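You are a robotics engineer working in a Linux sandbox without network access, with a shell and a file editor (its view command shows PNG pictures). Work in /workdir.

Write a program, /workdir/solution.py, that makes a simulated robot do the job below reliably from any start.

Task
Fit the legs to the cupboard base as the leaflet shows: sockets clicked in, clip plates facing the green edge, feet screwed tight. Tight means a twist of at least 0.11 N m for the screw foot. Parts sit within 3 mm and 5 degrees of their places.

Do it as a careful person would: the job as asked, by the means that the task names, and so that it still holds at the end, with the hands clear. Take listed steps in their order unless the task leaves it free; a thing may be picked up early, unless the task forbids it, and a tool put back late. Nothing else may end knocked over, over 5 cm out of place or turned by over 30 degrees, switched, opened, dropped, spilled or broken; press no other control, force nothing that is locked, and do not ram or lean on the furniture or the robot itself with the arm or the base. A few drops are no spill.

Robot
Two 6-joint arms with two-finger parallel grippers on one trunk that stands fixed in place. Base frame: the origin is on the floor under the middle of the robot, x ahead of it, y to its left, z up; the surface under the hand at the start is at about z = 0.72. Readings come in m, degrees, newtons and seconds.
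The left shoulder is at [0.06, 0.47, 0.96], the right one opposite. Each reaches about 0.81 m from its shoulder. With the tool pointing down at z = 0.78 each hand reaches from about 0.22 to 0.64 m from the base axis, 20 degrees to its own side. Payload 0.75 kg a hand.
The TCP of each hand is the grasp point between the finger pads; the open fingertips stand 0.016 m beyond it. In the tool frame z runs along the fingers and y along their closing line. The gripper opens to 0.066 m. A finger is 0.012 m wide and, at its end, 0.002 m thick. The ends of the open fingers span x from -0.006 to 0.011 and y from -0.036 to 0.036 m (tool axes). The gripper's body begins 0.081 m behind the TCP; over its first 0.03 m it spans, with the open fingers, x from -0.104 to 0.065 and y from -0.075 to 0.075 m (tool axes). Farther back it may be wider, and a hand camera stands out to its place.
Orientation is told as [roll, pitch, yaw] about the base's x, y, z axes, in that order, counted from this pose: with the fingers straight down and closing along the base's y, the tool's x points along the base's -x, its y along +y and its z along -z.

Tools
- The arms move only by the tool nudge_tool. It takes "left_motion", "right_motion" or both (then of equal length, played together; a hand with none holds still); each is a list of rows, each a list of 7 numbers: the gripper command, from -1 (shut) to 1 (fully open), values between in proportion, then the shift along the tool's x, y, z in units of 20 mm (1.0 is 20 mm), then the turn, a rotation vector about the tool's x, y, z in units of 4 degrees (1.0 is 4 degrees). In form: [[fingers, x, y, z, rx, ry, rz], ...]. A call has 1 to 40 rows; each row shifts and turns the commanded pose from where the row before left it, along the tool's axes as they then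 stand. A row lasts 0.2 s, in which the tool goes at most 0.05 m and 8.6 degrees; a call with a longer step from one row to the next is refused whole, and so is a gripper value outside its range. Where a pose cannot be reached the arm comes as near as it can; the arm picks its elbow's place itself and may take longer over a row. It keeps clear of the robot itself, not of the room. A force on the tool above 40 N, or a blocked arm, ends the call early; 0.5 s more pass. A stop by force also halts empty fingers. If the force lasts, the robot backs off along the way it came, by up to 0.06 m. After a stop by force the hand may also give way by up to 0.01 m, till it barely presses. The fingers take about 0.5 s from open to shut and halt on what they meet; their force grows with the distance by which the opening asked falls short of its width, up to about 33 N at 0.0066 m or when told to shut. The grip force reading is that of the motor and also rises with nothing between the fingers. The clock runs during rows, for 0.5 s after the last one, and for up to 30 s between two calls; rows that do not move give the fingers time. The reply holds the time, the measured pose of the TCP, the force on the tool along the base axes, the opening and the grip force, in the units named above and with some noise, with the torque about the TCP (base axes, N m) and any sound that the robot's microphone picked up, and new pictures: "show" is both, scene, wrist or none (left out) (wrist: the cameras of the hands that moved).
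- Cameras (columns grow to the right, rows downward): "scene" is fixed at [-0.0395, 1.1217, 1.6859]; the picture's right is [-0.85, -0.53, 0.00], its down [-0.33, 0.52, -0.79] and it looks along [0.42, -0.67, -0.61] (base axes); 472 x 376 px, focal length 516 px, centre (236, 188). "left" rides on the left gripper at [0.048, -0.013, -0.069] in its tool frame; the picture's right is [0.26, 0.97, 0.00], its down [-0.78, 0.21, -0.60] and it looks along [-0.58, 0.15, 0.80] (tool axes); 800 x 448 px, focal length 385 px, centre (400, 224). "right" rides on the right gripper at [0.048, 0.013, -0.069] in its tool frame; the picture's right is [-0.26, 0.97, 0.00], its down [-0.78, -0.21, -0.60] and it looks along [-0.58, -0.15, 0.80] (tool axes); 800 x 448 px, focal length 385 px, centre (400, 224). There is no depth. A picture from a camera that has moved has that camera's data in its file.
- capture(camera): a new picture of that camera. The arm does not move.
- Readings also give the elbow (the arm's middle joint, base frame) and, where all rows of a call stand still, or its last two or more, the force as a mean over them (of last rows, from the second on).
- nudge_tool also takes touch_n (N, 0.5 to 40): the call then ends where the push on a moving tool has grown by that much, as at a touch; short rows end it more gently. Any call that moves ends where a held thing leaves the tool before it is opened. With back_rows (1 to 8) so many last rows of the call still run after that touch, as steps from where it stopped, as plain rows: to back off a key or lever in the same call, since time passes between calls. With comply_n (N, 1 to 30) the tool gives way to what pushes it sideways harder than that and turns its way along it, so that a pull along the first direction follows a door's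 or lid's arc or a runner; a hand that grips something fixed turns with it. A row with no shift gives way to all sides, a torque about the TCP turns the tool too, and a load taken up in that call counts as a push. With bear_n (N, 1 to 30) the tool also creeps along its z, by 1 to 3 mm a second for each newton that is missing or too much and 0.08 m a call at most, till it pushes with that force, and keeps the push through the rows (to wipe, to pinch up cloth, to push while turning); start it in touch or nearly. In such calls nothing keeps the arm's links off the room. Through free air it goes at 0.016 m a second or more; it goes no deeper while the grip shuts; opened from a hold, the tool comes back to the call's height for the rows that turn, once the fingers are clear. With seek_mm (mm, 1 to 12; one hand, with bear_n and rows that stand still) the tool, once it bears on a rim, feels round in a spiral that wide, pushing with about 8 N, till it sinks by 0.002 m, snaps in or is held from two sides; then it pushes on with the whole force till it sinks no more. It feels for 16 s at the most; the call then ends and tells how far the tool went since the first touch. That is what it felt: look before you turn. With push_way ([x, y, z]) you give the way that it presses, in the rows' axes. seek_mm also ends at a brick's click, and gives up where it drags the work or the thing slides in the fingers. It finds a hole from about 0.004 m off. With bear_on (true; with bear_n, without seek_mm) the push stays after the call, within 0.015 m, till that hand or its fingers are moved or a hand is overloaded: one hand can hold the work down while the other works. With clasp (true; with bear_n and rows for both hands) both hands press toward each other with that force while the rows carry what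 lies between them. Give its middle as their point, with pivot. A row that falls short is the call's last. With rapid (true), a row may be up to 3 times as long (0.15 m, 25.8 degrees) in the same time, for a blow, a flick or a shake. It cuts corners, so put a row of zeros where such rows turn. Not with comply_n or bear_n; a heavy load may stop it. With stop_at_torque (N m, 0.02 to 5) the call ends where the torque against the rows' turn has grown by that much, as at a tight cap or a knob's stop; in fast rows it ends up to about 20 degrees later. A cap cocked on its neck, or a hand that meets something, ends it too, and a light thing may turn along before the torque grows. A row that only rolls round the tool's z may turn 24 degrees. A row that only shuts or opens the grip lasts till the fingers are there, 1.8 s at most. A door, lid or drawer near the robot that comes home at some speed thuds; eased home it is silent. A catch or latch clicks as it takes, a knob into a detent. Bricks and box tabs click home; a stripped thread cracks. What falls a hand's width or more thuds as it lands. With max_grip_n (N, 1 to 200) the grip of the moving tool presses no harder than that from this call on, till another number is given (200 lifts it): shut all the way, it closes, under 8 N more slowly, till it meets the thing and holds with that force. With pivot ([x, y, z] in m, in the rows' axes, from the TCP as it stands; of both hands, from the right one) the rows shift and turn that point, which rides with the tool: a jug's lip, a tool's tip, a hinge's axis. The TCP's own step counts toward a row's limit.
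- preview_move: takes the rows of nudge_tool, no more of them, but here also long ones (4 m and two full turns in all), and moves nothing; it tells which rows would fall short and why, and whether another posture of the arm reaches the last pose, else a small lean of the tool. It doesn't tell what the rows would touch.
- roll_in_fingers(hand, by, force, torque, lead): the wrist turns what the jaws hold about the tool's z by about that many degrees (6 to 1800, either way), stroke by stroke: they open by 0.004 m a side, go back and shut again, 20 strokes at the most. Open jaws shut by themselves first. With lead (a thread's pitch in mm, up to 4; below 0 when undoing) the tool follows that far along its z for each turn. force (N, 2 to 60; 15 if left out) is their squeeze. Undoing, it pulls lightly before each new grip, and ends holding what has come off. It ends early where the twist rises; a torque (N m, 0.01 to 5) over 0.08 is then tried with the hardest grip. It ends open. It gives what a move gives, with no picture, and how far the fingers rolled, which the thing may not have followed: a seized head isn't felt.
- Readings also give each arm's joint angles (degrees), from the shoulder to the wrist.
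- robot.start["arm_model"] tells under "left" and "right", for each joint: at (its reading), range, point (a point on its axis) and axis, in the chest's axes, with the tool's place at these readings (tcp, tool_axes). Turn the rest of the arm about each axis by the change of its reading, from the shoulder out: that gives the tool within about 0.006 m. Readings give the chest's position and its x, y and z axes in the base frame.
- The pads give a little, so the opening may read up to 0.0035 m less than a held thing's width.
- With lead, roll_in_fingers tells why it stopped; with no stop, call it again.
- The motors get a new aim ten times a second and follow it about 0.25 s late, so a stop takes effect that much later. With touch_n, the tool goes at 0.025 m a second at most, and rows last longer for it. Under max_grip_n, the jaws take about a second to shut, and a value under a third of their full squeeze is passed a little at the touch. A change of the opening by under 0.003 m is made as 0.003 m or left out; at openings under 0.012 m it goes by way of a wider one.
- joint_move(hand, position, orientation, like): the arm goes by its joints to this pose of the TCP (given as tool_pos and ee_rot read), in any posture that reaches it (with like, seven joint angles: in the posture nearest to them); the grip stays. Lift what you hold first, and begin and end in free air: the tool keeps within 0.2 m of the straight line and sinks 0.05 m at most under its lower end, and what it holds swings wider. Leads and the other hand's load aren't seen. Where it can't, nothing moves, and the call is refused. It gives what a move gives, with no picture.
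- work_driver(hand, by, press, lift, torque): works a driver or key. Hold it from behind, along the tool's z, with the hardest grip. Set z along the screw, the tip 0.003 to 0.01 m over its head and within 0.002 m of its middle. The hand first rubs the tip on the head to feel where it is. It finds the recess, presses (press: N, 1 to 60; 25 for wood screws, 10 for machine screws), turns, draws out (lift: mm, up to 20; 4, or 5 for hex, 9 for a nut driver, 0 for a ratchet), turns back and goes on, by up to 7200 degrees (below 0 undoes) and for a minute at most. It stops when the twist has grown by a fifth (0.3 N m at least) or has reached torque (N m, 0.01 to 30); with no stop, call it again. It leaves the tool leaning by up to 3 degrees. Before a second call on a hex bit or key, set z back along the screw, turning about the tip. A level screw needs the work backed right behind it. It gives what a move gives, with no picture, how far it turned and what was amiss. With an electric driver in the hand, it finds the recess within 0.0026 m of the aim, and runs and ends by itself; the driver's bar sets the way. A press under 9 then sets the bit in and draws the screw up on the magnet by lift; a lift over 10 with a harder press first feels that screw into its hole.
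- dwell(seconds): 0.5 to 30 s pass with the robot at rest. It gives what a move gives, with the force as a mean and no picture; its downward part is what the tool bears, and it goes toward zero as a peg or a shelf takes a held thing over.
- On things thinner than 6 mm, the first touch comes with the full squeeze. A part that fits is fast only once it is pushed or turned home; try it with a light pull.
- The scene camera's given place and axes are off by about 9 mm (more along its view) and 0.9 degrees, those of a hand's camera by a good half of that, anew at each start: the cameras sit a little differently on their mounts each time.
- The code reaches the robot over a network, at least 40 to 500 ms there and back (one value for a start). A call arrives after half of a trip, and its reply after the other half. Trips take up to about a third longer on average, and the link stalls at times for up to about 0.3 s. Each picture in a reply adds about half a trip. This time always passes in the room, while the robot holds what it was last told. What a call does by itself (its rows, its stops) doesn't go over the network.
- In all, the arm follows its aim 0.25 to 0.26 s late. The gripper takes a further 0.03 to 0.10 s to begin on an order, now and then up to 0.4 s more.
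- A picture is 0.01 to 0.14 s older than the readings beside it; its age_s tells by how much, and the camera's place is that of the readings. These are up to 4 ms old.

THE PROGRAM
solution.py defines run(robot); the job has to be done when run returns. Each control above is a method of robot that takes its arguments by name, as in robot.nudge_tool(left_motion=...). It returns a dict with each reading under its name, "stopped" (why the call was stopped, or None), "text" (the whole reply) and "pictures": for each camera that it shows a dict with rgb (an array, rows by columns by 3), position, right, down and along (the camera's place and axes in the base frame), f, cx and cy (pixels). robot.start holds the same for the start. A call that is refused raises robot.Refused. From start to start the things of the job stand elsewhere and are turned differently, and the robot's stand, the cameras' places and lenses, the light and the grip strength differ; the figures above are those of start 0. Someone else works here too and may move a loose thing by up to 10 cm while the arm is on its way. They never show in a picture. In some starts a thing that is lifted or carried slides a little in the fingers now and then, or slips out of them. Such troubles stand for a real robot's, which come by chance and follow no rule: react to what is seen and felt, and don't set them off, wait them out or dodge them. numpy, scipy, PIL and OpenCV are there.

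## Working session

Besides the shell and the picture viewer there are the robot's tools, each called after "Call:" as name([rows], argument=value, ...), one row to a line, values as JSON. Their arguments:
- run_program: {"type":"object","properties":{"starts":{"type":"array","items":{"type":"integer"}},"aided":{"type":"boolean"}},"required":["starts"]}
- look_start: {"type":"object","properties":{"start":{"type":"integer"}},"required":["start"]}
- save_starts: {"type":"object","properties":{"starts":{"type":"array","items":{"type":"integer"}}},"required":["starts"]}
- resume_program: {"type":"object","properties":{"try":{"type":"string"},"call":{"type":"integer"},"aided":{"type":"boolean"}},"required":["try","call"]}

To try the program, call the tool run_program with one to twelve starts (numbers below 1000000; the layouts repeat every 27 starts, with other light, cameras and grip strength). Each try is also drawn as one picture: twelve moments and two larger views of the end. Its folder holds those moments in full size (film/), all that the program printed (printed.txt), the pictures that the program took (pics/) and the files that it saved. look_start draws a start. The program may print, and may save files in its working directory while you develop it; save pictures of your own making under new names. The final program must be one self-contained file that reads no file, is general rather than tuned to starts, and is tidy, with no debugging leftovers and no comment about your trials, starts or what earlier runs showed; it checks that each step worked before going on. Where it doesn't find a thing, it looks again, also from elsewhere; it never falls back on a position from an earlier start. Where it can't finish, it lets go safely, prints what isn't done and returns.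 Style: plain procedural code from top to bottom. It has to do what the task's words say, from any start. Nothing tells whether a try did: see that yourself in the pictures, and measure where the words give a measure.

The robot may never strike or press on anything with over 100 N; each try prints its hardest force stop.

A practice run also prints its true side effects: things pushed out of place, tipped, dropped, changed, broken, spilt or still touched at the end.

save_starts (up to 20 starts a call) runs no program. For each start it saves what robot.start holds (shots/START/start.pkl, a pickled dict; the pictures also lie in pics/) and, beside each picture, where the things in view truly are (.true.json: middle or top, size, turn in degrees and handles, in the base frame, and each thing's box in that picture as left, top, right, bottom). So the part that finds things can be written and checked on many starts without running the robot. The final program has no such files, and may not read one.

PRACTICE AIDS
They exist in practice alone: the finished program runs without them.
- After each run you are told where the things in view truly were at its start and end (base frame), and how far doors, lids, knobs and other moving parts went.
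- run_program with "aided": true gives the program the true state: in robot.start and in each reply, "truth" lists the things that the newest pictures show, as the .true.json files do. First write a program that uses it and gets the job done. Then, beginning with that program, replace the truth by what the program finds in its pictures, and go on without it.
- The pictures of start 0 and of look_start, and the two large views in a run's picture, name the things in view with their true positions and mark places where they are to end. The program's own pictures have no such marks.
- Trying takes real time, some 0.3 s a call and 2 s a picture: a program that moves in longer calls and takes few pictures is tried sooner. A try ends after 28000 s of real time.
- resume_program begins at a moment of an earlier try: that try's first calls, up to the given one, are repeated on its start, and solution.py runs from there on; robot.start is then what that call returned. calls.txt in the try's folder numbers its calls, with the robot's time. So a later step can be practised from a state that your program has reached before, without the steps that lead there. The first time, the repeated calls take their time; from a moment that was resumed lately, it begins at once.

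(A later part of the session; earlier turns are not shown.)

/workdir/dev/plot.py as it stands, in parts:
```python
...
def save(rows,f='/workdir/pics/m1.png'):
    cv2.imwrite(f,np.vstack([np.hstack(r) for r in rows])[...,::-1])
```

```bash
cd /workdir; cp /tmp/final_v2.py solution.py; for d in runs/037_*; do echo "== $d"; sed -n '/STEP tube 3/,$p' $d/say.txt | grep "PLAN\|reach\|FAILED\|SEARCH\|thud\|stopped\|GAVE\|DONE\|see sight_held\|let_go<put" | grep -v "^#.*draw_back" | cut -c1-215; echo "-- earlier:"; sed '/STEP tube 3/,$d' $d/say.txt | grep "reach\|FAILED\|SEARCH find\|thud\|stopped\|GAVE" | cut -c1-170; done
```

```text
== runs/037_start233
PLAN tube [-95.8  88. ] cpu 1.9 left cost 20.5 w32 tilt 21 lean 89 from [-240.   -86.8  736. ] relay None
  see sight_held<hover_over<put_on_leg tube leg None ok worth 0.95 273/286 moved [-1.5 -1.1 -0.1 -0.2 -0.1 -0.1] lean 0.3 TRUE [-97  88 856] tilt 0 yaw 68.0 err [-0.2  0.1  0.5]
  see sight_resting<let_go<put_on_leg tube leg 3 ok worth 0.88 214/220 moved [ 0.   0.4  1.1 -0.2  0.   0.4] lean 0.2 TRUE [-95  88 804] tilt 0 yaw 68.0 err [-0.2 -0.5 -0.4]
DONE tube 3
-- earlier:
  see sight_resting<detect_on_legs<search socket leg 0 FAILED worth -0.92 21/511 moved [ 1.1 -0.2 13.   0.7  3.2  0. ] lean 3.3 TRUE [110 205 761] tilt 0 yaw -90.0 err [ 
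  see sight_resting<detect_on_legs<search socket leg 1 FAILED worth -0.85 34/194 moved [-0.2  0.  -5.3 -0.1 -0.3 -0.1] lean 0.3 TRUE [110 205 761] tilt 0 yaw -90.0 err [ 
  see sight_resting<detect_on_legs<search socket leg 2 FAILED worth -1.00 3/433 moved [-0.1 -0.2  0.6  0.5 -0.3 -0.1] lean 0.6 TRUE [ 25 205 761] tilt 0 yaw -90.0 err [-1
  see sight_resting<detect_on_legs<search socket leg 3 FAILED worth -0.99 4/443 moved [-0.1  0.3  0.8 -0.8 -0.4  0.3] lean 0.9 TRUE [ 25 205 761] tilt 0 yaw -90.0 err [-1
== runs/037_start39
PLAN tube [-96.1  88.2] cpu 1.5 left cost 14.1 w32 tilt 20 lean 90 from [-241.8  -72.   736.9] relay None
  see sight_held<hover_over<put_on_leg tube leg None ok worth 0.93 341/364 moved [1.8 2.  0.6 0.5 0.2 0. ] lean 0.7 TRUE [-95  91 859] tilt 1 yaw 18.0 err [ 0.3 -0.1  0.6]
  see sight_resting<let_go<put_on_leg tube leg 3 ok worth 0.91 202/210 moved [-0.6 -0.   1.1  0.  -0.2  0.8] lean 1.2 TRUE [-96  88 804] tilt 1 yaw 18.0 err [-0.6 -0.2 -0.4]
DONE tube 3
-- earlier:
  see sight_resting<detect_on_legs<search socket leg 0 FAILED worth -0.84 51/467 moved [ 0.7  0.3 13.8 -1.2  1.8  0.2] lean 2.2 TRUE [110 205 761] tilt 0 yaw -90.0 err [ 
  see sight_resting<detect_on_legs<search socket leg 1 FAILED worth -0.81 62/442 moved [ 0.8  0.  13.1 -0.3  2.1 -0.1] lean 2.2 TRUE [110 205 761] tilt 0 yaw -90.0 err [ 
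  see sight_resting<detect_on_legs<search socket leg 2 FAILED worth -0.99 2/261 moved [-0.  -0.  -4.1  0.  -0.   0. ] lean 0.0 TRUE [ 25 205 761] tilt 0 yaw -90.0 err [-1
  see sight_resting<detect_on_legs<search socket leg 3 FAILED worth -1.00 2/251 moved [ 0.  -0.1 -4.9  0.1  0.  -0.1] lean 0.1 TRUE [ 25 205 761] tilt 0 yaw -90.0 err [-1
== runs/037_start55
PLAN tube [-95.9  88. ] cpu 2.8 left cost 15.0 w32m tilt 29 lean 89 from [-249.7  148.4  737. ] relay [-90.   0.   0.]
  see sight_held<hover_over<set_down tube leg None ok worth 0.88 209/236 moved [-0.1  0.7 -1.6 -1.1  0.4 -0.3] lean 1.7 TRUE [-91   0 825] tilt 1 yaw 169.0 err [0.5 0.7 2. ]
PLAN tube [-95.9  88. ] cpu 0.4 left cost -2.9 w32 tilt 10 lean 0 from [-89.4  -1.9 798.5] relay None
  see sight_held<hover_over<put_on_leg tube leg None ok worth 0.83 258/269 moved [ 0.2 -0.1  0.4  0.2  0.  -0.4] lean 0.4 TRUE [-96  88 859] tilt 1 yaw 171.0 err [ 0.7  0.1 -0.6]
  see sight_resting<let_go<put_on_leg tube leg 3 ok worth 0.92 143/150 moved [ 0.2 -0.1  0.9  0.1  0.2  0.3] lean 0.1 TRUE [-96  88 803] tilt 0 yaw 171.0 err [0.1 0.5 0.4]
DONE tube 3
-- earlier:
  see sight_resting<detect_on_legs<search socket leg 0 FAILED worth -0.89 38/524 moved [ 1.2 -0.6 12.5  1.9  3.5  1.1] lean 4.0 TRUE [110 205 761] tilt 0 yaw -90.0 err [ 
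  see sight_resting<detect_on_legs<search socket leg 1 FAILED worth -0.91 24/210 moved [ 0.  -0.  -4.2 -0.   0.2 -0. ] lean 0.2 TRUE [110 205 761] tilt 0 yaw -90.0 err [ 
  see sight_resting<detect_on_legs<search socket leg 2 FAILED worth -0.98 5/421 moved [ 0.  -0.   0.7  0.1  0.  -0.1] lean 0.1 TRUE [ 25 205 761] tilt 0 yaw -90.0 err [-1
  see sight_resting<detect_on_legs<search socket leg 3 FAILED worth -0.81 3/356 moved [-0.  -0.1 -2.1  0.1 -0.1  0.2] lean 0.1 TRUE [ 25 205 761] tilt 0 yaw -90.0 err [-1
  see sight_held<hover_over<put_on_leg socket leg None FAILED worth 0.47 223/298 moved [-1.5 -0.4  0.7  0.4 -0.6 -0.1] lean 0.5 TRUE [ 96 -90 806] tilt 1 yaw -139.0 err [
== runs/037_start71
PLAN tube [-96.   87.9] cpu 1.9 left cost 20.5 w32 tilt 21 lean 89 from [-239.7  -86.6  736. ] relay None
PLAN tube [-96.   87.9] cpu 3.7 right cost 17.3 w32m tilt 29 lean 89 from [-238.9  -87.9  733.1] relay [-90.   0.   0.]
  see sight_held<hover_over<set_down tube leg None ok worth 0.89 267/280 moved [-2.  -0.   3.7  1.2  0.8  0.2] lean 1.5 TRUE [-91  -2 826] tilt 2 yaw 73.0 err [-0.   0.5  4.1]
PLAN tube [-96.   87.9] cpu 0.4 left cost -1.0 w32 tilt 5 lean 1 from [-87.9   1.  798.5] relay None
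  see sight_held<hover_over<put_on_leg tube leg None ok worth 0.90 269/299 moved [ 0.3 -0.1  0.8  0.1  0.1 -0.4] lean 1.0 TRUE [-99  89 852] tilt 1 yaw 77.0 err [ 0.8 -0.5 -0.4]
  see sight_resting<let_go<put_on_leg tube leg 3 ok worth 0.94 131/136 moved [ 0.2 -0.3  0.3  0.4  0.2  1.4] lean 0.1 TRUE [-97  88 803] tilt 0 yaw 78.0 err [ 0.7 -0.4 -0.2]
DONE tube 3
-- earlier:
  see sight_resting<detect_on_legs<search socket leg 0 FAILED worth -0.89 35/528 moved [ 0.9 -0.4 12.8  1.   2.8  0.1] lean 2.9 TRUE [110 205 761] tilt 0 yaw -90.0 err [ 
  see sight_resting<detect_on_legs<search socket leg 1 FAILED worth -0.88 25/219 moved [-0.2  0.2 -2.3 -0.6 -0.5 -0.3] lean 0.8 TRUE [110 205 761] tilt 0 yaw -90.0 err [ 
  see sight_resting<detect_on_legs<search socket leg 2 FAILED worth -1.00 0/425 moved [0. 0. 0. 0. 0. 0.] lean 0.0 TRUE [ 25 205 761] tilt 0 yaw -90.0 err [-121. -293.   
  see sight_resting<detect_on_legs<search socket leg 3 FAILED worth -0.99 0/439 moved [-0. -0. -0.  0. -0. -0.] lean 0.0 TRUE [ 25 205 761] tilt 0 yaw -90.0 err [-121. -1
== runs/037_start74
PLAN tube [-96.1  88.1] cpu 1.6 left cost 17.4 w32 tilt 20 lean 90 from [-222.2  211.7  732.9] relay None
  see sight_held<hover_over<put_on_leg tube leg None ok worth 0.84 239/251 moved [-2.1 -1.9 -0.9  1.   1.3  0.2] lean 2.6 TRUE [-101   87  858] tilt 3 yaw 119.0 err [ 0.2  0.1 -0. ]
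  see sight_resting<let_go<put_on_leg tube leg 3 ok worth 0.92 207/219 moved [-0.3  0.3  1.4 -0.4 -0.7  2.4] lean 1.0 TRUE [-97  88 804] tilt 1 yaw 119.0 err [ 0.7  0.  -0.1]
DONE tube 3
-- earlier:
  see sight_resting<detect_on_legs<search socket leg 0 FAILED worth -0.89 37/537 moved [ 0.9  0.4 13.1 -1.3  2.7 -0.3] lean 3.0 TRUE [110 205 761] tilt 0 yaw -90.0 err [ 
  see sight_resting<detect_on_legs<search socket leg 1 FAILED worth -0.79 56/492 moved [ 0.9  0.4 13.2 -1.2  2.4 -0.3] lean 2.7 TRUE [110 205 761] tilt 0 yaw -90.0 err [ 
  see sight_resting<detect_on_legs<search socket leg 2 FAILED worth -1.00 0/259 moved [-0.  0. -4. -0. -0. -0.] lean 0.0 TRUE [ 25 205 761] tilt 0 yaw -90.0 err [-121. -2
  see sight_resting<detect_on_legs<search socket leg 3 FAILED worth -0.62 1/408 moved [ 0.1 -0.1 -2.2 -0.1  0.1 -0.2] lean 0.1 TRUE [ 25 205 761] tilt 0 yaw -90.0 err [-1
== runs/037_start79
PLAN tube [-95.7  87.7] cpu 3.7 left cost 16.4 w32m tilt 30 lean 90 from [-234.8  -19.9  736.6] relay [-90.   0.   0.]
  see sight_held<hover_over<set_down tube leg None ok worth 0.62 317/453 moved [-1.6 -0.8  1.9  0.6 -1.5 -0.3] lean 1.5 TRUE [-92  -1 828] tilt 1 yaw 112.0 err [0.3 0.6 0.7]
PLAN tube [-95.7  87.7] cpu 0.4 left cost -2.9 w32 tilt 10 lean 0 from [-89.1   0.2 798.4] relay None
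  see sight_held<hover_over<put_on_leg tube leg None ok worth 0.97 257/265 moved [ 0.3 -0.   0.8 -0.   0.   0. ] lean 1.1 TRUE [-98  89 853] tilt 1 yaw 122.0 err [ 0.6  0.4 -0.8]
  see sight_resting<let_go<put_on_leg tube leg 3 ok worth 0.95 163/166 moved [ 0.2 -0.   0.2  0.1  0.2  0.1] lean 0.0 TRUE [-96  87 804] tilt 0 yaw 123.0 err [ 0.9  0.1 -1.3]
DONE tube 3
-- earlier:
  see sight_resting<detect_on_legs<search socket leg 0 FAILED worth -0.91 22/209 moved [-0.2  0.  -9.9  0.  -0.1 -0. ] lean 0.1 TRUE [110 205 761] tilt 0 yaw -90.0 err [ 
  see sight_resting<detect_on_legs<search socket leg 1 FAILED worth -0.86 46/554 moved [ 0.8 -0.1 13.7  0.   2.1 -0.7] lean 2.1 TRUE [110 205 761] tilt 0 yaw -90.0 err [ 
  see sight_resting<detect_on_legs<search socket leg 2 FAILED worth -0.88 13/273 moved [-0.  -0.1 -2.5  0.2 -0.2 -0.2] lean 0.3 TRUE [ 25 205 761] tilt 0 yaw -90.0 err [-
  see sight_resting<detect_on_legs<search socket leg 3 FAILED worth -1.01 1/452 moved [-0.   0.  -0.4 -0.2  0.   0. ] lean 0.2 TRUE [ 25 205 761] tilt 0 yaw -90.0 err [-1
```

```bash
cd /workdir; sed -n '/STEP tube 3/,$p' runs/037_start71/say.txt | sed -n 3,22p | cut -c1-220; cat src/[a-w]_*.py > solution.py; cp solution.py /tmp/final_v3.py; awk 'length>120' solution.py | wc -l; diff /tmp/final_v2.py solution.py
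```

```text
PLAN tube [-96.   87.9] cpu 1.9 left cost 20.5 w32 tilt 21 lean 89 from [-239.7  -86.6  736. ] relay None
#200 restate t444 moved [ 0.  -0.1  0.2 -0.  -0.   0. ] 
#201 travel<take_hold<bring l t449 n19 [-278.3  -74.   790.5] q [-75  45  74  22  46 -87] F [0 0 2] w52.1  
  see sight_resting<take_hold<bring tube leg None ok worth 0.88 266/291 moved [-0.1 -0.2 -1.2 -1.2  0.3 -0. ] lean 88.6 TRUE [-240  -87  736] tilt 89 yaw -94.0 err [ 0.2  0.3 -1.2]
#202 take_hold<bring<bring l t451 n4 [-268.9  -78.7  768.4] q [-74  48  73  21  43 -86] F [-1  5  3] w52.1  
#203 take_hold<bring<bring l t452 n6 [-260.3  -85.6  737.1] q [-73  54  69  22  41 -86] F [-4 10  4] w52.1  
#204 set_fingers<take_hold<bring l t454 n1 [-259.6  -87.7  736.4] q [-73  54  68  21  41 -86] F [-3 10  2] w30.5  
#205 carry_to<lift<bring l t455 n3 [-259.8  -88.   745.3] q [-73  53  69  21  41 -85] F [  3 -10  -4] w30.5 low [-197.7  -91.7  742.9]  
#206 carry_to<lift<bring l t456 n2 [-259.2  -89.3  763.2] q [-73  51  69  20  42 -84] F [ 3 -9 -3] w2.8 low [-197.1  -93.1  761. ]  
#207 ease<draw_back<let_go l t457 n1 [-259.2  -88.9  763.4] q [-73  51  69  20  43 -85] F [0 3 1] w0.0 low [-197.   -92.6  761.3] stopped in row 1 (left hand): the held thing left the tool; the commanded pose is now the 
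#208 set_fingers<draw_back<let_go l t458 n1 [-258.8  -89.   763.7] q [-73  51  69  21  43 -85] F [-2  3  0] w52.1  
#209 draw_back<let_go<bring l t461 n12 [-276.7  -81.5  834.6] q [-75  40  75  20  45 -85] F [ 3 -9 -3] w52.1  
  see sight_resting<let_go<bring tube leg None ok worth 0.92 160/168 moved [ 0.5  2.2 -1.7 -1.6 -0.5  0.5] lean 89.2 TRUE [-240  -88  736] tilt 90 yaw -93.0 err [ 1.1  0.1 -2.9]
PLAN tube [-96.   87.9] cpu 3.7 right cost 17.3 w32m tilt 29 lean 89 from [-238.9  -87.9  733.1] relay [-90.   0.   0.]
#210 restate t466 moved [ 0. -0.  0. -0.  0.  0.] 
#211 travel<park<travel l t472 n28 [-280.4  457.2  983.4] q [  1 -29 131  -2  77   1] F [5 0 2] w52.1  
#212 travel<take_hold<bring r t478 n26 [-247.   -89.2  783.9] q [ 71  32 104 -42  43 107] F [1 1 2] w44.0  
  see sight_resting<take_hold<bring tube leg None ok worth 0.83 162/185 moved [-0.  -0.1  1.4  1.2 -0.6 -0.1] lean 89.7 TRUE [-240  -88  736] tilt 90 yaw -93.0 err [ 1.1 -0.  -1.5]
#213 take_hold<bring<bring r t480 n4 [-235.2  -88.5  765.3] q [ 70  35 104 -46  39 111] F [-2 -3  3] w44.0  
#214 take_hold<bring<bring r t482 n8 [-217.3  -90.   733.8] q [ 67  40 102 -50  36 112] F [-3 -5  2] w44.0  
0
1275a1276,1277
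> # The room round the robot's stand that the arms keep out of: its height, and how far it reaches past the shoulders.
> STAND_Z, STAND_FRONT = 0.835, 0.115
1308c1310
<         at_robot = 0.78 * (points[..., 0] < job["right"]["model"][6] + 0.14)
---
>         at_robot = STAND_Z * (points[..., 0] < job["right"]["model"][6] + STAND_FRONT)
1537,1538c1539,1542
<         if part["leg"] is not None and on_leg(job, part["kind"], part["leg"]):
<             on_leg(job, part["kind"], part["leg"]).update(fast=part["fast"], failed=part["failed"], tries=part["tries"])
---
>         for other in job["parts"]:
>             alike = (other["kind"], other["leg"]) == (part["kind"], part["leg"])
>             if alike and clashes(part["kind"], part["pose"], [other]):
>                 other.update(fast=part["fast"], failed=part["failed"], tries=part["tries"])
```

Call:
run_program(starts=[341,336,349,344,345,347,325,342,346,348,350,337])

```text
start 341: the program ran to its end; ended at 1736 s after 745 calls; force stops 0; side effects: none; picture: runs/038_start341/film.png
truly, at the start (base frame, m): leg tube middle [0.453, 0.201, 0.78], turned -100.0 degrees; leg tube middle [0.474, 0.319, 0.78], turned -63.0 degrees; leg tube middle [0.3, -0.077, 0.736], turned -94.0 degrees; leg tube middle [0.342, 0.307, 0.762], turned -163.0 degrees; plinth clip middle [0.338, 0.096, 0.733], turned -131.0 degrees; plinth clip middle [0.334, -0.175, 0.733], turned -165.0 degrees; leg socket middle [0.65, 0.215, 0.761], turned -90.0 degrees; leg socket middle [0.65, 0.3, 0.761], turned -90.0 degrees; leg socket middle [0.565, 0.215, 0.761], turned -90.0 degrees; leg socket middle [0.565, 0.3, 0.761], turned -90.0 degrees; screw foot middle [0.65, -0.195, 0.763], turned -90.0 degrees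; screw foot middle [0.65, -0.28, 0.763], turned -90.0 degrees; screw foot middle [0.565, -0.195, 0.763], turned -90.0 degrees; screw foot middle [0.565, -0.28, 0.763], turned -90.0 degrees; cupboard base panel middle [0.54, 0.01, 0.747], turned -90.0 degrees; leg kit board middle [0.54, 0.01, 0.742], turned -90.0 degrees
truly, at the end (base frame, m): leg tube middle [0.636, 0.098, 0.803], turned -42.0 degrees; leg tube middle [0.444, -0.077, 0.803], turned -43.0 degrees; leg tube middle [0.443, 0.099, 0.803], turned 57.0 degrees; leg tube middle [0.636, -0.077, 0.803], turned -5.0 degrees; plinth clip middle [0.437, 0.099, 0.801], turned -91.0 degrees; plinth clip middle [0.438, -0.077, 0.801], turned -92.0 degrees; leg socket middle [0.635, 0.099, 0.767], turned -100.0 degrees; leg socket middle [0.443, -0.077, 0.767], turned -137.0 degrees; leg socket middle [0.635, -0.077, 0.767], turned -142.0 degrees; leg socket middle [0.443, 0.099, 0.767], turned -120.0 degrees; screw foot middle [0.636, -0.077, 0.845], turned 148.0 degrees; screw foot middle [0.443, 0.099, 0.845], turned -32.0 degrees; screw foot middle [0.444, -0.077, 0.845], turned -53.0 degrees; screw foot middle [0.636, 0.098, 0.845], turned -26.0 degrees
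All four legs are fitted.

start 336: the program ran to its end; ended at 1678 s after 742 calls; force stops 0; side effects: none; picture: runs/038_start336/film.png
truly, at the start (base frame, m): leg tube middle [0.338, 0.176, 0.762], turned -91.0 degrees; leg tube middle [0.5, 0.321, 0.78], turned 180.0 degrees; leg tube middle [0.298, -0.062, 0.736], turned -92.0 degrees; leg tube middle [0.417, 0.3, 0.78], turned -90.0 degrees; plinth clip middle [0.343, 0.07, 0.733], turned -84.0 degrees; plinth clip middle [0.404, -0.223, 0.751], turned 129.0 degrees; leg socket middle [0.65, 0.215, 0.761], turned -90.0 degrees; leg socket middle [0.65, 0.3, 0.761], turned -90.0 degrees; leg socket middle [0.565, 0.215, 0.761], turned -90.0 degrees; leg socket middle [0.565, 0.3, 0.761], turned -90.0 degrees; screw foot middle [0.65, -0.195, 0.763], turned -90.0 degrees; screw foot middle [0.65, -0.28, 0.763], turned -90.0 degrees; screw foot middle [0.565, -0.195, 0.763], turned -90.0 degrees; screw foot middle [0.565, -0.28, 0.763], turned -90.0 degrees; cupboard base panel middle [0.54, 0.01, 0.747], turned -90.0 degrees; leg kit board middle [0.54, 0.01, 0.742], turned -90.0 degrees
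truly, at the end (base frame, m): leg tube middle [0.636, -0.077, 0.803], turned -121.0 degrees; leg tube middle [0.636, 0.098, 0.803], turned 172.0 degrees; leg tube middle [0.444, 0.098, 0.803], turned -103.0 degrees; leg tube middle [0.444, -0.079, 0.803], turned 172.0 degrees; plinth clip middle [0.438, 0.098, 0.801], turned -88.0 degrees; plinth clip middle [0.438, -0.079, 0.801], turned -91.0 degrees; leg socket middle [0.636, 0.098, 0.767], turned -116.0 degrees; leg socket middle [0.444, -0.078, 0.767], turned -142.0 degrees; leg socket middle [0.636, -0.078, 0.767], turned -130.0 degrees; leg socket middle [0.444, 0.098, 0.767], turned -119.0 degrees; screw foot middle [0.636, -0.077, 0.845], turned -100.0 degrees; screw foot middle [0.444, 0.098, 0.845], turned 168.0 degrees; screw foot middle [0.444, -0.079, 0.845], turned -97.0 degrees; screw foot middle [0.636, 0.098, 0.845], turned -70.0 degrees
All four legs are fitted.

start 349: the program ran to its end; ended at 1776 s after 778 calls; force stops 0; side effects: none; picture: runs/038_start349/film.png
truly, at the start (base frame, m): leg tube middle [0.345, -0.065, 0.762], turned 20.0 degrees; leg tube middle [0.472, 0.359, 0.78], turned -91.0 degrees; leg tube middle [0.305, -0.01, 0.736], turned -88.0 degrees; leg tube middle [0.417, 0.3, 0.78], turned -90.0 degrees; plinth clip middle [0.466, -0.164, 0.751], turned 169.0 degrees; plinth clip middle [0.347, -0.17, 0.733], turned -116.0 degrees; leg socket middle [0.65, 0.215, 0.761], turned -90.0 degrees; leg socket middle [0.65, 0.3, 0.761], turned -90.0 degrees; leg socket middle [0.565, 0.215, 0.761], turned -90.0 degrees; leg socket middle [0.565, 0.3, 0.761], turned -90.0 degrees; screw foot middle [0.65, -0.195, 0.763], turned -90.0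 degrees; screw foot middle [0.65, -0.28, 0.763], turned -90.0 degrees; screw foot middle [0.565, -0.195, 0.763], turned -90.0 degrees; screw foot middle [0.565, -0.28, 0.763], turned -90.0 degrees; cupboard base panel middle [0.54, 0.01, 0.747], turned -90.0 degrees; leg kit board middle [0.54, 0.01, 0.742], turned -90.0 degrees
truly, at the end (base frame, m): leg tube middle [0.635, -0.078, 0.803], turned -85.0 degrees; leg tube middle [0.636, 0.097, 0.803], turned -52.0 degrees; leg tube middle [0.444, 0.097, 0.803], turned 124.0 degrees; leg tube middle [0.443, -0.079, 0.803], turned -168.0 degrees; plinth clip middle [0.436, -0.078, 0.801], turned -90.0 degrees; plinth clip middle [0.438, 0.097, 0.801], turned -91.0 degrees; leg socket middle [0.636, 0.097, 0.767], turned -78.0 degrees; leg socket middle [0.443, -0.078, 0.767], turned -127.0 degrees; leg socket middle [0.635, -0.079, 0.767], turned -127.0 degrees; leg socket middle [0.444, 0.098, 0.767], turned -129.0 degrees; screw foot middle [0.635, -0.078, 0.845], turned -133.0 degrees; screw foot middle [0.444, 0.097, 0.845], turned -71.0 degrees; screw foot middle [0.443, -0.079, 0.845], turned -55.0 degrees; screw foot middle [0.636, 0.097, 0.845], turned -39.0 degrees
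All four legs are fitted.

start 344: the program ran to its end; ended at 1857 s after 719 calls; force stops 1, the hardest at 40 N; side effects: none; picture: runs/038_start344/film.png
truly, at the start (base frame, m): leg tube middle [0.427, 0.291, 0.78], turned -161.0 degrees; leg tube middle [0.348, 0.304, 0.762], turned -130.0 degrees; leg tube middle [0.318, 0.221, 0.736], turned -96.0 degrees; leg tube middle [0.49, 0.353, 0.78], turned 26.0 degrees; plinth clip middle [0.342, 0.025, 0.733], turned -83.0 degrees; plinth clip middle [0.469, -0.208, 0.751], turned -123.0 degrees; leg socket middle [0.65, 0.215, 0.761], turned -90.0 degrees; leg socket middle [0.65, 0.3, 0.761], turned -90.0 degrees; leg socket middle [0.565, 0.215, 0.761], turned -90.0 degrees; leg socket middle [0.565, 0.3, 0.761], turned -90.0 degrees; screw foot middle [0.65, -0.195, 0.763], turned -90.0 degrees; screw foot middle [0.65, -0.28, 0.763], turned -90.0 degrees; screw foot middle [0.565, -0.195, 0.763], turned -90.0 degrees; screw foot middle [0.565, -0.28, 0.763], turned -90.0 degrees; cupboard base panel middle [0.54, 0.01, 0.747], turned -90.0 degrees; leg kit board middle [0.54, 0.01, 0.742], turned -90.0 degrees
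truly, at the end (base frame, m): leg tube middle [0.636, -0.077, 0.803], turned 47.0 degrees; leg tube middle [0.443, -0.077, 0.803], turned 114.0 degrees; leg tube middle [0.444, 0.099, 0.803], turned 53.0 degrees; leg tube middle [0.636, 0.098, 0.803], turned -84.0 degrees; plinth clip middle [0.439, 0.099, 0.801], turned -91.0 degrees; plinth clip middle [0.436, -0.077, 0.801], turned -90.0 degrees; leg socket middle [0.636, 0.098, 0.767], turned -103.0 degrees; leg socket middle [0.444, -0.078, 0.767], turned -131.0 degrees; leg socket middle [0.444, 0.098, 0.767], turned -119.0 degrees; leg socket middle [0.636, -0.078, 0.767], turned -143.0 degrees; screw foot middle [0.636, -0.077, 0.845], turned -179.0 degrees; screw foot middle [0.444, 0.099, 0.845], turned -128.0 degrees; screw foot middle [0.443, -0.077, 0.845], turned -68.0 degrees; screw foot middle [0.636, 0.098, 0.845], turned -20.0 degrees
All four legs are fitted.

start 345: the program ran to its end; ended at 1788 s after 742 calls; force stops 0; side effects: none; picture: runs/038_start345/film.png
truly, at the start (base frame, m): leg tube middle [0.355, 0.214, 0.762], turned -11.0 degrees; leg tube middle [0.475, 0.328, 0.78], turned -78.0 degrees; leg tube middle [0.488, 0.22, 0.78], turned 14.0 degrees; leg tube middle [0.417, 0.3, 0.78], turned -90.0 degrees; plinth clip middle [0.45, -0.216, 0.751], turned 76.0 degrees; plinth clip middle [0.337, -0.205, 0.733], turned 54.0 degrees; leg socket middle [0.65, 0.215, 0.761], turned -90.0 degrees; leg socket middle [0.65, 0.3, 0.761], turned -90.0 degrees; leg socket middle [0.565, 0.215, 0.761], turned -90.0 degrees; leg socket middle [0.565, 0.3, 0.761], turned -90.0 degrees; screw foot middle [0.65, -0.195, 0.763], turned -90.0 degrees;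 screw foot middle [0.65, -0.28, 0.763], turned -90.0 degrees; screw foot middle [0.565, -0.195, 0.763], turned -90.0 degrees; screw foot middle [0.565, -0.28, 0.763], turned -90.0 degrees; cupboard base panel middle [0.54, 0.01, 0.747], turned -90.0 degrees; leg kit board middle [0.54, 0.01, 0.742], turned -90.0 degrees
truly, at the end (base frame, m): leg tube middle [0.444, 0.097, 0.803], turned -9.0 degrees; leg tube middle [0.444, -0.078, 0.803], turned -76.0 degrees; leg tube middle [0.636, 0.098, 0.803], turned -38.0 degrees; leg tube middle [0.636, -0.077, 0.803], turned -144.0 degrees; plinth clip middle [0.438, 0.098, 0.801], turned -90.0 degrees; plinth clip middle [0.438, -0.078, 0.801], turned -91.0 degrees; leg socket middle [0.636, 0.098, 0.767], turned -80.0 degrees; leg socket middle [0.444, -0.078, 0.767], turned -139.0 degrees; leg socket middle [0.636, -0.078, 0.767], turned -121.0 degrees; leg socket middle [0.444, 0.098, 0.767], turned -129.0 degrees; screw foot middle [0.636, -0.077, 0.845], turned -90.0 degrees; screw foot middle [0.444, 0.097, 0.845], turned -34.0 degrees; screw foot middle [0.444, -0.078, 0.845], turned -55.0 degrees; screw foot middle [0.636, 0.098, 0.845], turned -11.0 degrees
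All four legs are fitted.

start 347: the program ran to its end; ended at 1902 s after 696 calls; force stops 0; side effects: none; picture: runs/038_start347/film.png
truly, at the start (base frame, m): leg tube middle [0.302, -0.042, 0.736], turned 90.0 degrees; leg tube middle [0.5, 0.285, 0.78], turned -40.0 degrees; leg tube middle [0.357, 0.159, 0.762], turned 95.0 degrees; leg tube middle [0.417, 0.25, 0.78], turned -90.0 degrees; plinth clip middle [0.431, -0.222, 0.751], turned -73.0 degrees; plinth clip middle [0.485, -0.297, 0.751], turned -10.0 degrees; leg socket middle [0.65, 0.165, 0.761], turned -90.0 degrees; leg socket middle [0.65, 0.25, 0.761], turned -90.0 degrees; leg socket middle [0.565, 0.165, 0.761], turned -90.0 degrees; leg socket middle [0.565, 0.25, 0.761], turned -90.0 degrees; screw foot middle [0.65, -0.245, 0.763], turned -90.0 degrees; screw foot middle [0.65, -0.33, 0.763], turned -90.0 degrees; screw foot middle [0.565, -0.245, 0.763], turned -90.0 degrees; screw foot middle [0.565, -0.33, 0.763], turned -90.0 degrees; cupboard base panel middle [0.54, -0.04, 0.747], turned -90.0 degrees; leg kit board middle [0.54, -0.04, 0.742], turned -90.0 degrees
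truly, at the end (base frame, m): leg tube middle [0.443, 0.049, 0.803], turned -94.0 degrees; leg tube middle [0.636, 0.048, 0.803], turned 103.0 degrees; leg tube middle [0.636, -0.128, 0.803], turned 61.0 degrees; leg tube middle [0.444, -0.128, 0.803], turned 74.0 degrees; plinth clip middle [0.438, 0.049, 0.801], turned -92.0 degrees; plinth clip middle [0.438, -0.127, 0.801], turned -91.0 degrees; leg socket middle [0.635, -0.128, 0.767], turned -142.0 degrees; leg socket middle [0.636, 0.048, 0.767], turned -168.0 degrees; leg socket middle [0.444, 0.049, 0.767], turned -118.0 degrees; screw foot middle [0.636, -0.128, 0.845], turned -93.0 degrees; screw foot middle [0.443, 0.049, 0.845], turned -47.0 degrees; screw foot middle [0.444, -0.128, 0.845], turned -121.0 degrees; screw foot middle [0.636, 0.048, 0.845], turned -144.0 degrees
All four legs are fitted.

start 325: the program ran to its end; ended at 1910 s after 820 calls; force stops 0; side effects: none; picture: runs/038_start325/film.png
truly, at the start (base frame, m): leg tube middle [0.441, 0.174, 0.78], turned 88.0 degrees; leg tube middle [0.472, 0.342, 0.78], turned -153.0 degrees; leg tube middle [0.291, 0.158, 0.736], turned -92.0 degrees; leg tube middle [0.417, 0.3, 0.78], turned -90.0 degrees; plinth clip middle [0.457, -0.174, 0.751], turned -105.0 degrees; plinth clip middle [0.47, -0.263, 0.751], turned 17.0 degrees; leg socket middle [0.65, 0.215, 0.761], turned -90.0 degrees; leg socket middle [0.65, 0.3, 0.761], turned -90.0 degrees; leg socket middle [0.565, 0.215, 0.761], turned -90.0 degrees; leg socket middle [0.565, 0.3, 0.761], turned -90.0 degrees; screw foot middle [0.65, -0.195, 0.763], turned -90.0 degrees; screw foot middle [0.65, -0.28, 0.763], turned -90.0 degrees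; screw foot middle [0.565, -0.195, 0.763], turned -90.0 degrees; screw foot middle [0.565, -0.28, 0.763], turned -90.0 degrees; cupboard base panel middle [0.54, 0.01, 0.747], turned -90.0 degrees; leg kit board middle [0.54, 0.01, 0.742], turned -90.0 degrees
truly, at the end (base frame, m): leg tube middle [0.635, -0.077, 0.803], turned -39.0 degrees; leg tube middle [0.635, 0.098, 0.803], turned -95.0 degrees; leg tube middle [0.443, 0.098, 0.803], turned 175.0 degrees; leg tube middle [0.443, -0.077, 0.803], turned -103.0 degrees; plinth clip middle [0.438, 0.098, 0.801], turned -90.0 degrees; leg socket middle [0.635, 0.098, 0.767], turned -96.0 degrees; leg socket middle [0.443, -0.077, 0.767], turned -141.0 degrees; leg socket middle [0.443, 0.099, 0.767], turned -125.0 degrees; leg socket middle [0.635, -0.078, 0.767], turned -142.0 degrees; screw foot middle [0.635, -0.077, 0.845], turned -162.0 degrees; screw foot middle [0.443, 0.098, 0.845], turned -32.0 degrees; screw foot middle [0.443, -0.077, 0.845], turned -94.0 degrees; screw foot middle [0.635, 0.098, 0.845], turned -17.0 degrees
All four legs are fitted.

start 342: the program ran to its end; ended at 1891 s after 844 calls; force stops 0; side effects: none; picture: runs/038_start342/film.png
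truly, at the start (base frame, m): leg tube middle [0.333, 0.289, 0.762], turned -97.0 degrees; leg tube middle [0.487, 0.44, 0.78], turned 146.0 degrees; leg tube middle [0.358, 0.398, 0.762], turned -29.0 degrees; leg tube middle [0.417, 0.4, 0.78], turned -90.0 degrees; plinth clip middle [0.47, -0.131, 0.751], turned 57.0 degrees; plinth clip middle [0.358, -0.09, 0.743], turned -91.0 degrees; leg socket middle [0.65, 0.315, 0.761], turned -90.0 degrees; leg socket middle [0.65, 0.4, 0.761], turned -90.0 degrees; leg socket middle [0.565, 0.315, 0.761], turned -90.0 degrees; leg socket middle [0.565, 0.4, 0.761], turned -90.0 degrees; screw foot middle [0.65, -0.095, 0.763], turned -90.0 degrees; screw foot middle [0.65, -0.18, 0.763], turned -90.0 degrees; screw foot middle [0.565, -0.095, 0.763], turned -90.0 degrees; screw foot middle [0.565, -0.18, 0.763], turned -90.0 degrees; cupboard base panel middle [0.54, 0.11, 0.747], turned -90.0 degrees; leg kit board middle [0.54, 0.11, 0.742], turned -90.0 degrees
truly, at the end (base frame, m): leg tube middle [0.636, 0.023, 0.803], turned -137.0 degrees; leg tube middle [0.635, 0.199, 0.803], turned 112.0 degrees; leg tube middle [0.443, 0.198, 0.803], turned -53.0 degrees; leg tube middle [0.443, 0.022, 0.803], turned -131.0 degrees; plinth clip middle [0.437, 0.022, 0.801], turned -90.0 degrees; plinth clip middle [0.438, 0.198, 0.801], turned -90.0 degrees; leg socket middle [0.443, 0.199, 0.767], turned -109.0 degrees; leg socket middle [0.635, 0.199, 0.767], turned -103.0 degrees; leg socket middle [0.635, 0.023, 0.767], turned 155.0 degrees; leg socket middle [0.443, 0.023, 0.767], turned -139.0 degrees; screw foot middle [0.443, 0.198, 0.845], turned -74.0 degrees; screw foot middle [0.443, 0.022, 0.845],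 turned -60.0 degrees; screw foot middle [0.636, 0.023, 0.845], turned 116.0 degrees; screw foot middle [0.635, 0.199, 0.845], turned -30.0 degrees
All four legs are fitted.

start 346: the program ran to its end; ended at 1717 s after 783 calls; force stops 0; side effects: none; picture: runs/038_start346/film.png
truly, at the start (base frame, m): leg tube middle [0.325, 0.231, 0.762], turned -161.0 degrees; leg tube middle [0.471, 0.306, 0.78], turned 163.0 degrees; leg tube middle [0.356, -0.041, 0.762], turned -13.0 degrees; leg tube middle [0.417, 0.25, 0.78], turned -90.0 degrees; plinth clip middle [0.473, -0.288, 0.751], turned -47.0 degrees; plinth clip middle [0.366, -0.247, 0.743], turned -20.0 degrees; leg socket middle [0.65, 0.165, 0.761], turned -90.0 degrees; leg socket middle [0.65, 0.25, 0.761], turned -90.0 degrees; leg socket middle [0.565, 0.165, 0.761], turned -90.0 degrees; leg socket middle [0.565, 0.25, 0.761], turned -90.0 degrees; screw foot middle [0.65, -0.245, 0.763], turned -90.0 degrees; screw foot middle [0.65, -0.33, 0.763], turned -90.0 degrees; screw foot middle [0.565, -0.245, 0.763], turned -90.0 degrees; screw foot middle [0.565, -0.33, 0.763], turned -90.0 degrees; cupboard base panel middle [0.54, -0.04, 0.747], turned -90.0 degrees; leg kit board middle [0.54, -0.04, 0.742], turned -90.0 degrees
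truly, at the end (base frame, m): leg tube middle [0.443, 0.049, 0.803], turned 166.0 degrees; leg tube middle [0.635, -0.128, 0.803], turned 173.0 degrees; leg tube middle [0.635, 0.048, 0.803], turned 156.0 degrees; plinth clip middle [0.437, 0.048, 0.801], turned -90.0 degrees; leg socket middle [0.443, -0.127, 0.767], turned 171.0 degrees; leg socket middle [0.443, 0.049, 0.767], turned -119.0 degrees; leg socket middle [0.635, 0.048, 0.767], turned -162.0 degrees; screw foot middle [0.443, 0.049, 0.845], turned -81.0 degrees; screw foot middle [0.635, -0.128, 0.845], turned -173.0 degrees; screw foot middle [0.635, 0.048, 0.845], turned -42.0 degrees
All four legs are fitted.

start 348: the program ran to its end; ended at 1793 s after 777 calls; force stops 4, the hardest at 45 N; side effects: none; picture: runs/038_start348/film.png
truly, at the start (base frame, m): leg tube middle [0.447, 0.16, 0.78], turned 101.0 degrees; leg tube middle [0.485, 0.25, 0.78], turned -90.0 degrees; leg tube middle [0.389, 0.181, 0.78], turned -50.0 degrees; leg tube middle [0.479, 0.309, 0.78], turned 162.0 degrees; plinth clip middle [0.364, -0.264, 0.744], turned -174.0 degrees; plinth clip middle [0.341, -0.177, 0.733], turned -130.0 degrees; leg socket middle [0.65, 0.165, 0.761], turned -90.0 degrees; leg socket middle [0.65, 0.25, 0.761], turned -90.0 degrees; leg socket middle [0.565, 0.165, 0.761], turned -90.0 degrees; leg socket middle [0.565, 0.25, 0.761], turned -90.0 degrees; screw foot middle [0.65, -0.245, 0.763], turned -90.0 degrees; screw foot middle [0.65, -0.33, 0.763], turned -90.0 degrees; screw foot middle [0.565, -0.245, 0.763], turned -90.0 degrees; screw foot middle [0.565, -0.33, 0.763], turned -90.0 degrees; cupboard base panel middle [0.54, -0.04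, 0.747], turned -90.0 degrees; leg kit board middle [0.54, -0.04, 0.742], turned -90.0 degrees
truly, at the end (base frame, m): leg tube middle [0.636, 0.048, 0.803], turned -150.0 degrees; leg tube middle [0.443, -0.127, 0.803], turned 126.0 degrees; leg tube middle [0.636, -0.127, 0.803], turned -85.0 degrees; leg tube middle [0.444, 0.049, 0.803], turned 126.0 degrees; plinth clip middle [0.438, 0.049, 0.801], turned -89.0 degrees; plinth clip middle [0.437, -0.127, 0.801], turned -90.0 degrees; leg socket middle [0.443, -0.127, 0.767], turned -107.0 degrees; leg socket middle [0.636, 0.048, 0.767], turned -49.0 degrees; leg socket middle [0.444, 0.049, 0.767], turned -117.0 degrees; leg socket middle [0.635, -0.128, 0.767], turned 177.0 degrees; screw foot middle [0.444, 0.049, 0.845], turned -70.0 degrees; screw foot middle [0.636, -0.127, 0.845], turned -109.0 degrees; screw foot middle [0.443, -0.127, 0.845], turned -70.0 degrees; screw foot middle [0.636, 0.048, 0.845], turned -127.0 degrees
All four legs are fitted.

start 350: the program ran to its end; ended at 1851 s after 756 calls; force stops 0; side effects: none; picture: runs/038_start350/film.png
truly, at the start (base frame, m): leg tube middle [0.326, 0.27, 0.762], turned -56.0 degrees; leg tube middle [0.485, 0.3, 0.78], turned -90.0 degrees; leg tube middle [0.406, 0.189, 0.78], turned 50.0 degrees; leg tube middle [0.417, 0.3, 0.78], turned -90.0 degrees; plinth clip middle [0.362, -0.086, 0.743], turned -167.0 degrees; plinth clip middle [0.349, -0.221, 0.742], turned 37.0 degrees; leg socket middle [0.65, 0.215, 0.761], turned -90.0 degrees; leg socket middle [0.65, 0.3, 0.761], turned -90.0 degrees; leg socket middle [0.565, 0.215, 0.761], turned -90.0 degrees; leg socket middle [0.565,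 0.3, 0.761], turned -90.0 degrees; screw foot middle [0.65, -0.195, 0.763], turned -90.0 degrees; screw foot middle [0.65, -0.28, 0.763], turned -90.0 degrees; screw foot middle [0.565, -0.195, 0.763], turned -90.0 degrees; screw foot middle [0.565, -0.28, 0.763], turned -90.0 degrees; cupboard base panel middle [0.54, 0.01, 0.747], turned -90.0 degrees; leg kit board middle [0.54, 0.01, 0.742], turned -90.0 degrees
truly, at the end (base frame, m): leg tube middle [0.443, 0.098, 0.803], turned 102.0 degrees; leg tube middle [0.636, 0.098, 0.803], turned -57.0 degrees; leg tube middle [0.636, -0.077, 0.803], turned 54.0 degrees; leg tube middle [0.443, -0.078, 0.803], turned -71.0 degrees; plinth clip middle [0.436, 0.098, 0.801], turned -89.0 degrees; plinth clip middle [0.437, -0.079, 0.801], turned -89.0 degrees; leg socket middle [0.635, 0.098, 0.767], turned -80.0 degrees; leg socket middle [0.444, -0.078, 0.767], turned -134.0 degrees; leg socket middle [0.636, -0.078, 0.767], turned -137.0 degrees; leg socket middle [0.443, 0.098, 0.767], turned -123.0 degrees; screw foot middle [0.636, -0.077, 0.845], turned -88.0 degrees; screw foot middle [0.443, 0.098, 0.845], turned 108.0 degrees; screw foot middle [0.443, -0.078, 0.845], turned -62.0 degrees; screw foot middle [0.636, 0.098, 0.845], turned -33.0 degrees
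All four legs are fitted.

start 337: the program ran to its end; ended at 1840 s after 809 calls; force stops 0; side effects: none; picture: runs/038_start337/film.png
truly, at the start (base frame, m): leg tube middle [0.35, 0.153, 0.762], turned -84.0 degrees; leg tube middle [0.478, 0.228, 0.78], turned 37.0 degrees; leg tube middle [0.332, 0.04, 0.762], turned -109.0 degrees; leg tube middle [0.417, 0.2, 0.78], turned -90.0 degrees; plinth clip middle [0.337, -0.365, 0.733], turned 41.0 degrees; plinth clip middle [0.488, -0.31, 0.751], turned -135.0 degrees; leg socket middle [0.65, 0.115, 0.761], turned -90.0 degrees; leg socket middle [0.65, 0.2, 0.761], turned -90.0 degrees; leg socket middle [0.565, 0.115, 0.761], turned -90.0 degrees; leg socket middle [0.565, 0.2, 0.761], turned -90.0 degrees; screw foot middle [0.65, -0.295, 0.763], turned -90.0 degrees; screw foot middle [0.65, -0.38, 0.763], turned -90.0 degrees; screw foot middle [0.565, -0.295, 0.763], turned -90.0 degrees; screw foot middle [0.565, -0.38, 0.763], turned -90.0 degrees; cupboard base panel middle [0.54, -0.09, 0.747], turned -90.0 degrees; leg kit board middle [0.54, -0.09, 0.742], turned -90.0 degrees
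truly, at the end (base frame, m): leg tube middle [0.635, -0.002, 0.803], turned 126.0 degrees; leg tube middle [0.443, -0.179, 0.803], turned 120.0 degrees; leg tube middle [0.635, -0.178, 0.803], turned -164.0 degrees; leg tube middle [0.444, -0.002, 0.803], turned -92.0 degrees; plinth clip middle [0.438, -0.003, 0.801], turned -90.0 degrees; plinth clip middle [0.437, -0.178, 0.801], turned -92.0 degrees; leg socket middle [0.635, -0.002, 0.767], turned -152.0 degrees; leg socket middle [0.443, -0.178, 0.767], turned -156.0 degrees; leg socket middle [0.635, -0.178, 0.767], turned -122.0 degrees; leg socket middle [0.443, -0.002, 0.767], turned -123.0 degrees; screw foot middle [0.635, -0.178, 0.845], turned -101.0 degrees; screw foot middle [0.444, -0.002, 0.845], turned -41.0 degrees; screw foot middle [0.443, -0.179, 0.845], turned -62.0 degrees; screw foot middle [0.635, -0.002, 0.845], turned 158.0 degrees
All four legs are fitted.
```

```bash
cd /workdir; md5sum solution.py /tmp/final_v3.py
```

```text
7c8a35d0aa6bf6bf44bb079791f6a0a1  solution.py
7c8a35d0aa6bf6bf44bb079791f6a0a1  /tmp/final_v3.py
```

```bash
cd /workdir; md5sum solution.py /tmp/final_v3.py runs/038_start337/solution.py; grep -n -i "truth\|pickle\|open(\|debug\|TODO\|start [0-9]" solution.py | head; sed -n 1,22p solution.py; python - <<'EOF'
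import glob,os
from PIL import Image, ImageDraw
W=Image.new('RGB',(4*480,3*269))
for r,s in enumerate((325,346,347)):
    fs=sorted(glob.glob(f'runs/038_start{s}/pics/*_right.png'))[-2:]+sorted(glob.glob(f'runs/038_start{s}/pics/*_left.png'))[-2:]
    for c,f in enumerate(fs):
        im=Image.open(f).convert('RGB').resize((480,269)); ImageDraw.Draw(im).text((4,4),f'{s} {os.path.basename(f)}',fill=(255,255,0)); W.paste(im,(c*480,r*269))
W.save('/tmp/last.png')
EOF
```

```text
7c8a35d0aa6bf6bf44bb079791f6a0a1  solution.py
7c8a35d0aa6bf6bf44bb079791f6a0a1  /tmp/final_v3.py
7c8a35d0aa6bf6bf44bb079791f6a0a1  runs/038_start337/solution.py
"""Fit four legs to a cupboard base: sockets, tubes, plinth clips and screw feet, in the leaflet's order.

All places are told in the panel's frame: x from the green edge to the back, y to the left, z up from the floor.
Poses are 4 x 4 matrices, lengths are in metres and angles in radians.
"""
from functools import cache, partial
from itertools import product

import cv2
import numpy as np
from scipy.spatial.transform import Rotation

cv2.setNumThreads(1)
MM = 0.001
DEG = np.pi / 180
HANDS = ("left", "right")
OTHER = {"left": "right", "right": "left"}
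SIDE = {"left": 1, "right": -1}
WORK_AHEAD = 0.52


# ---------------------------------------------------------------- poses
```

View /tmp/last.png

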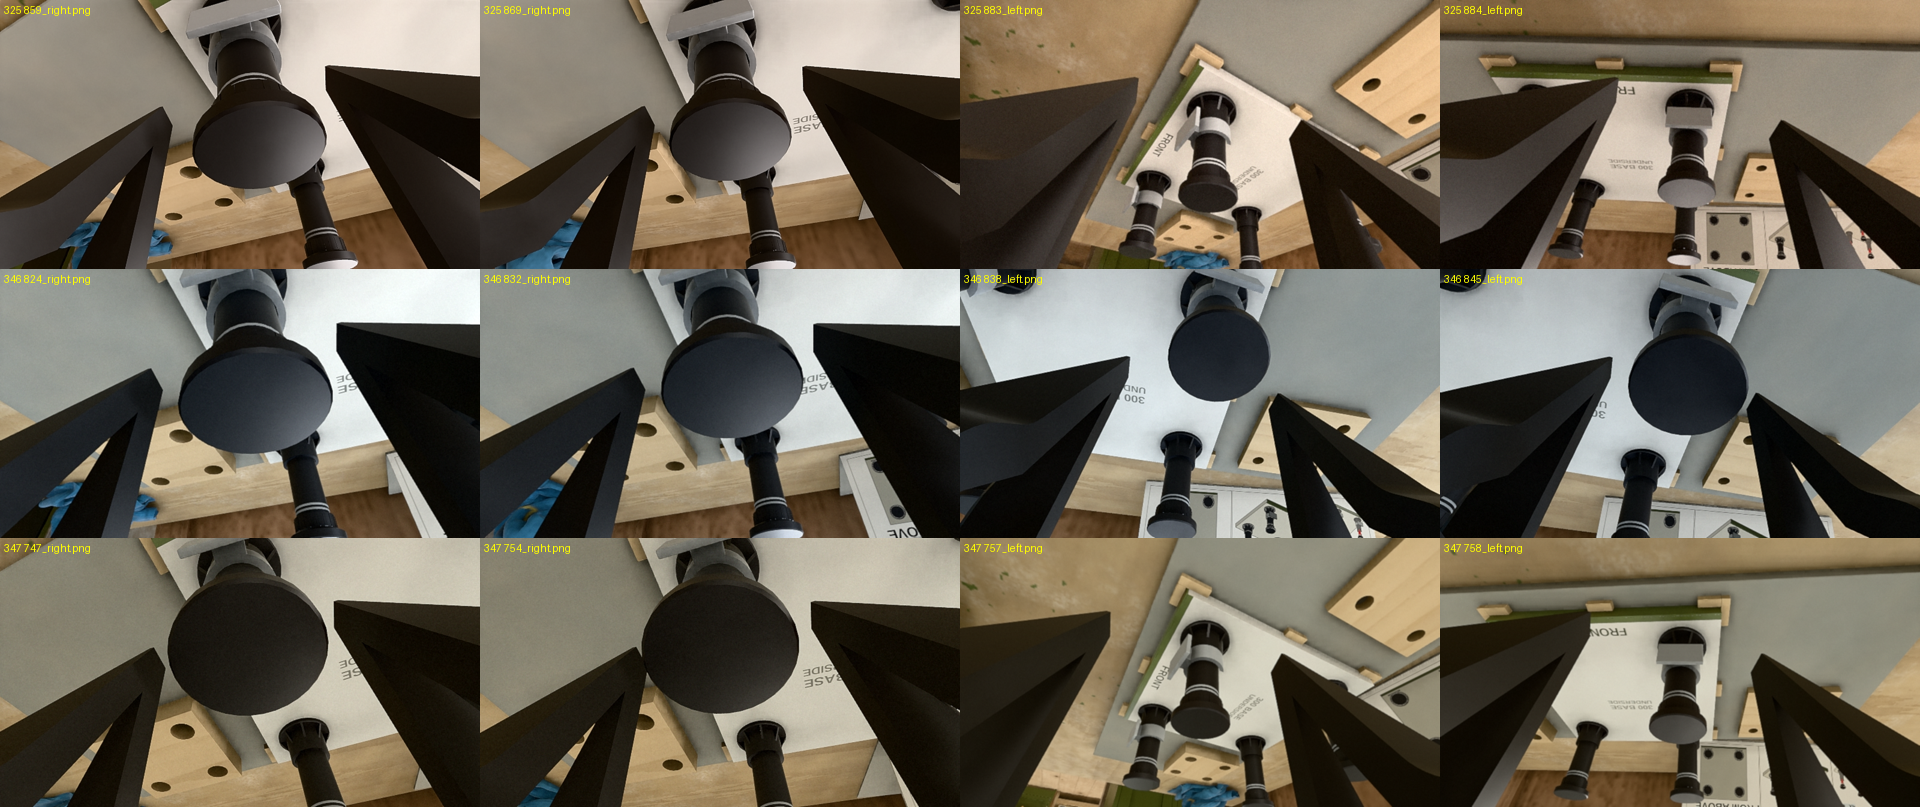

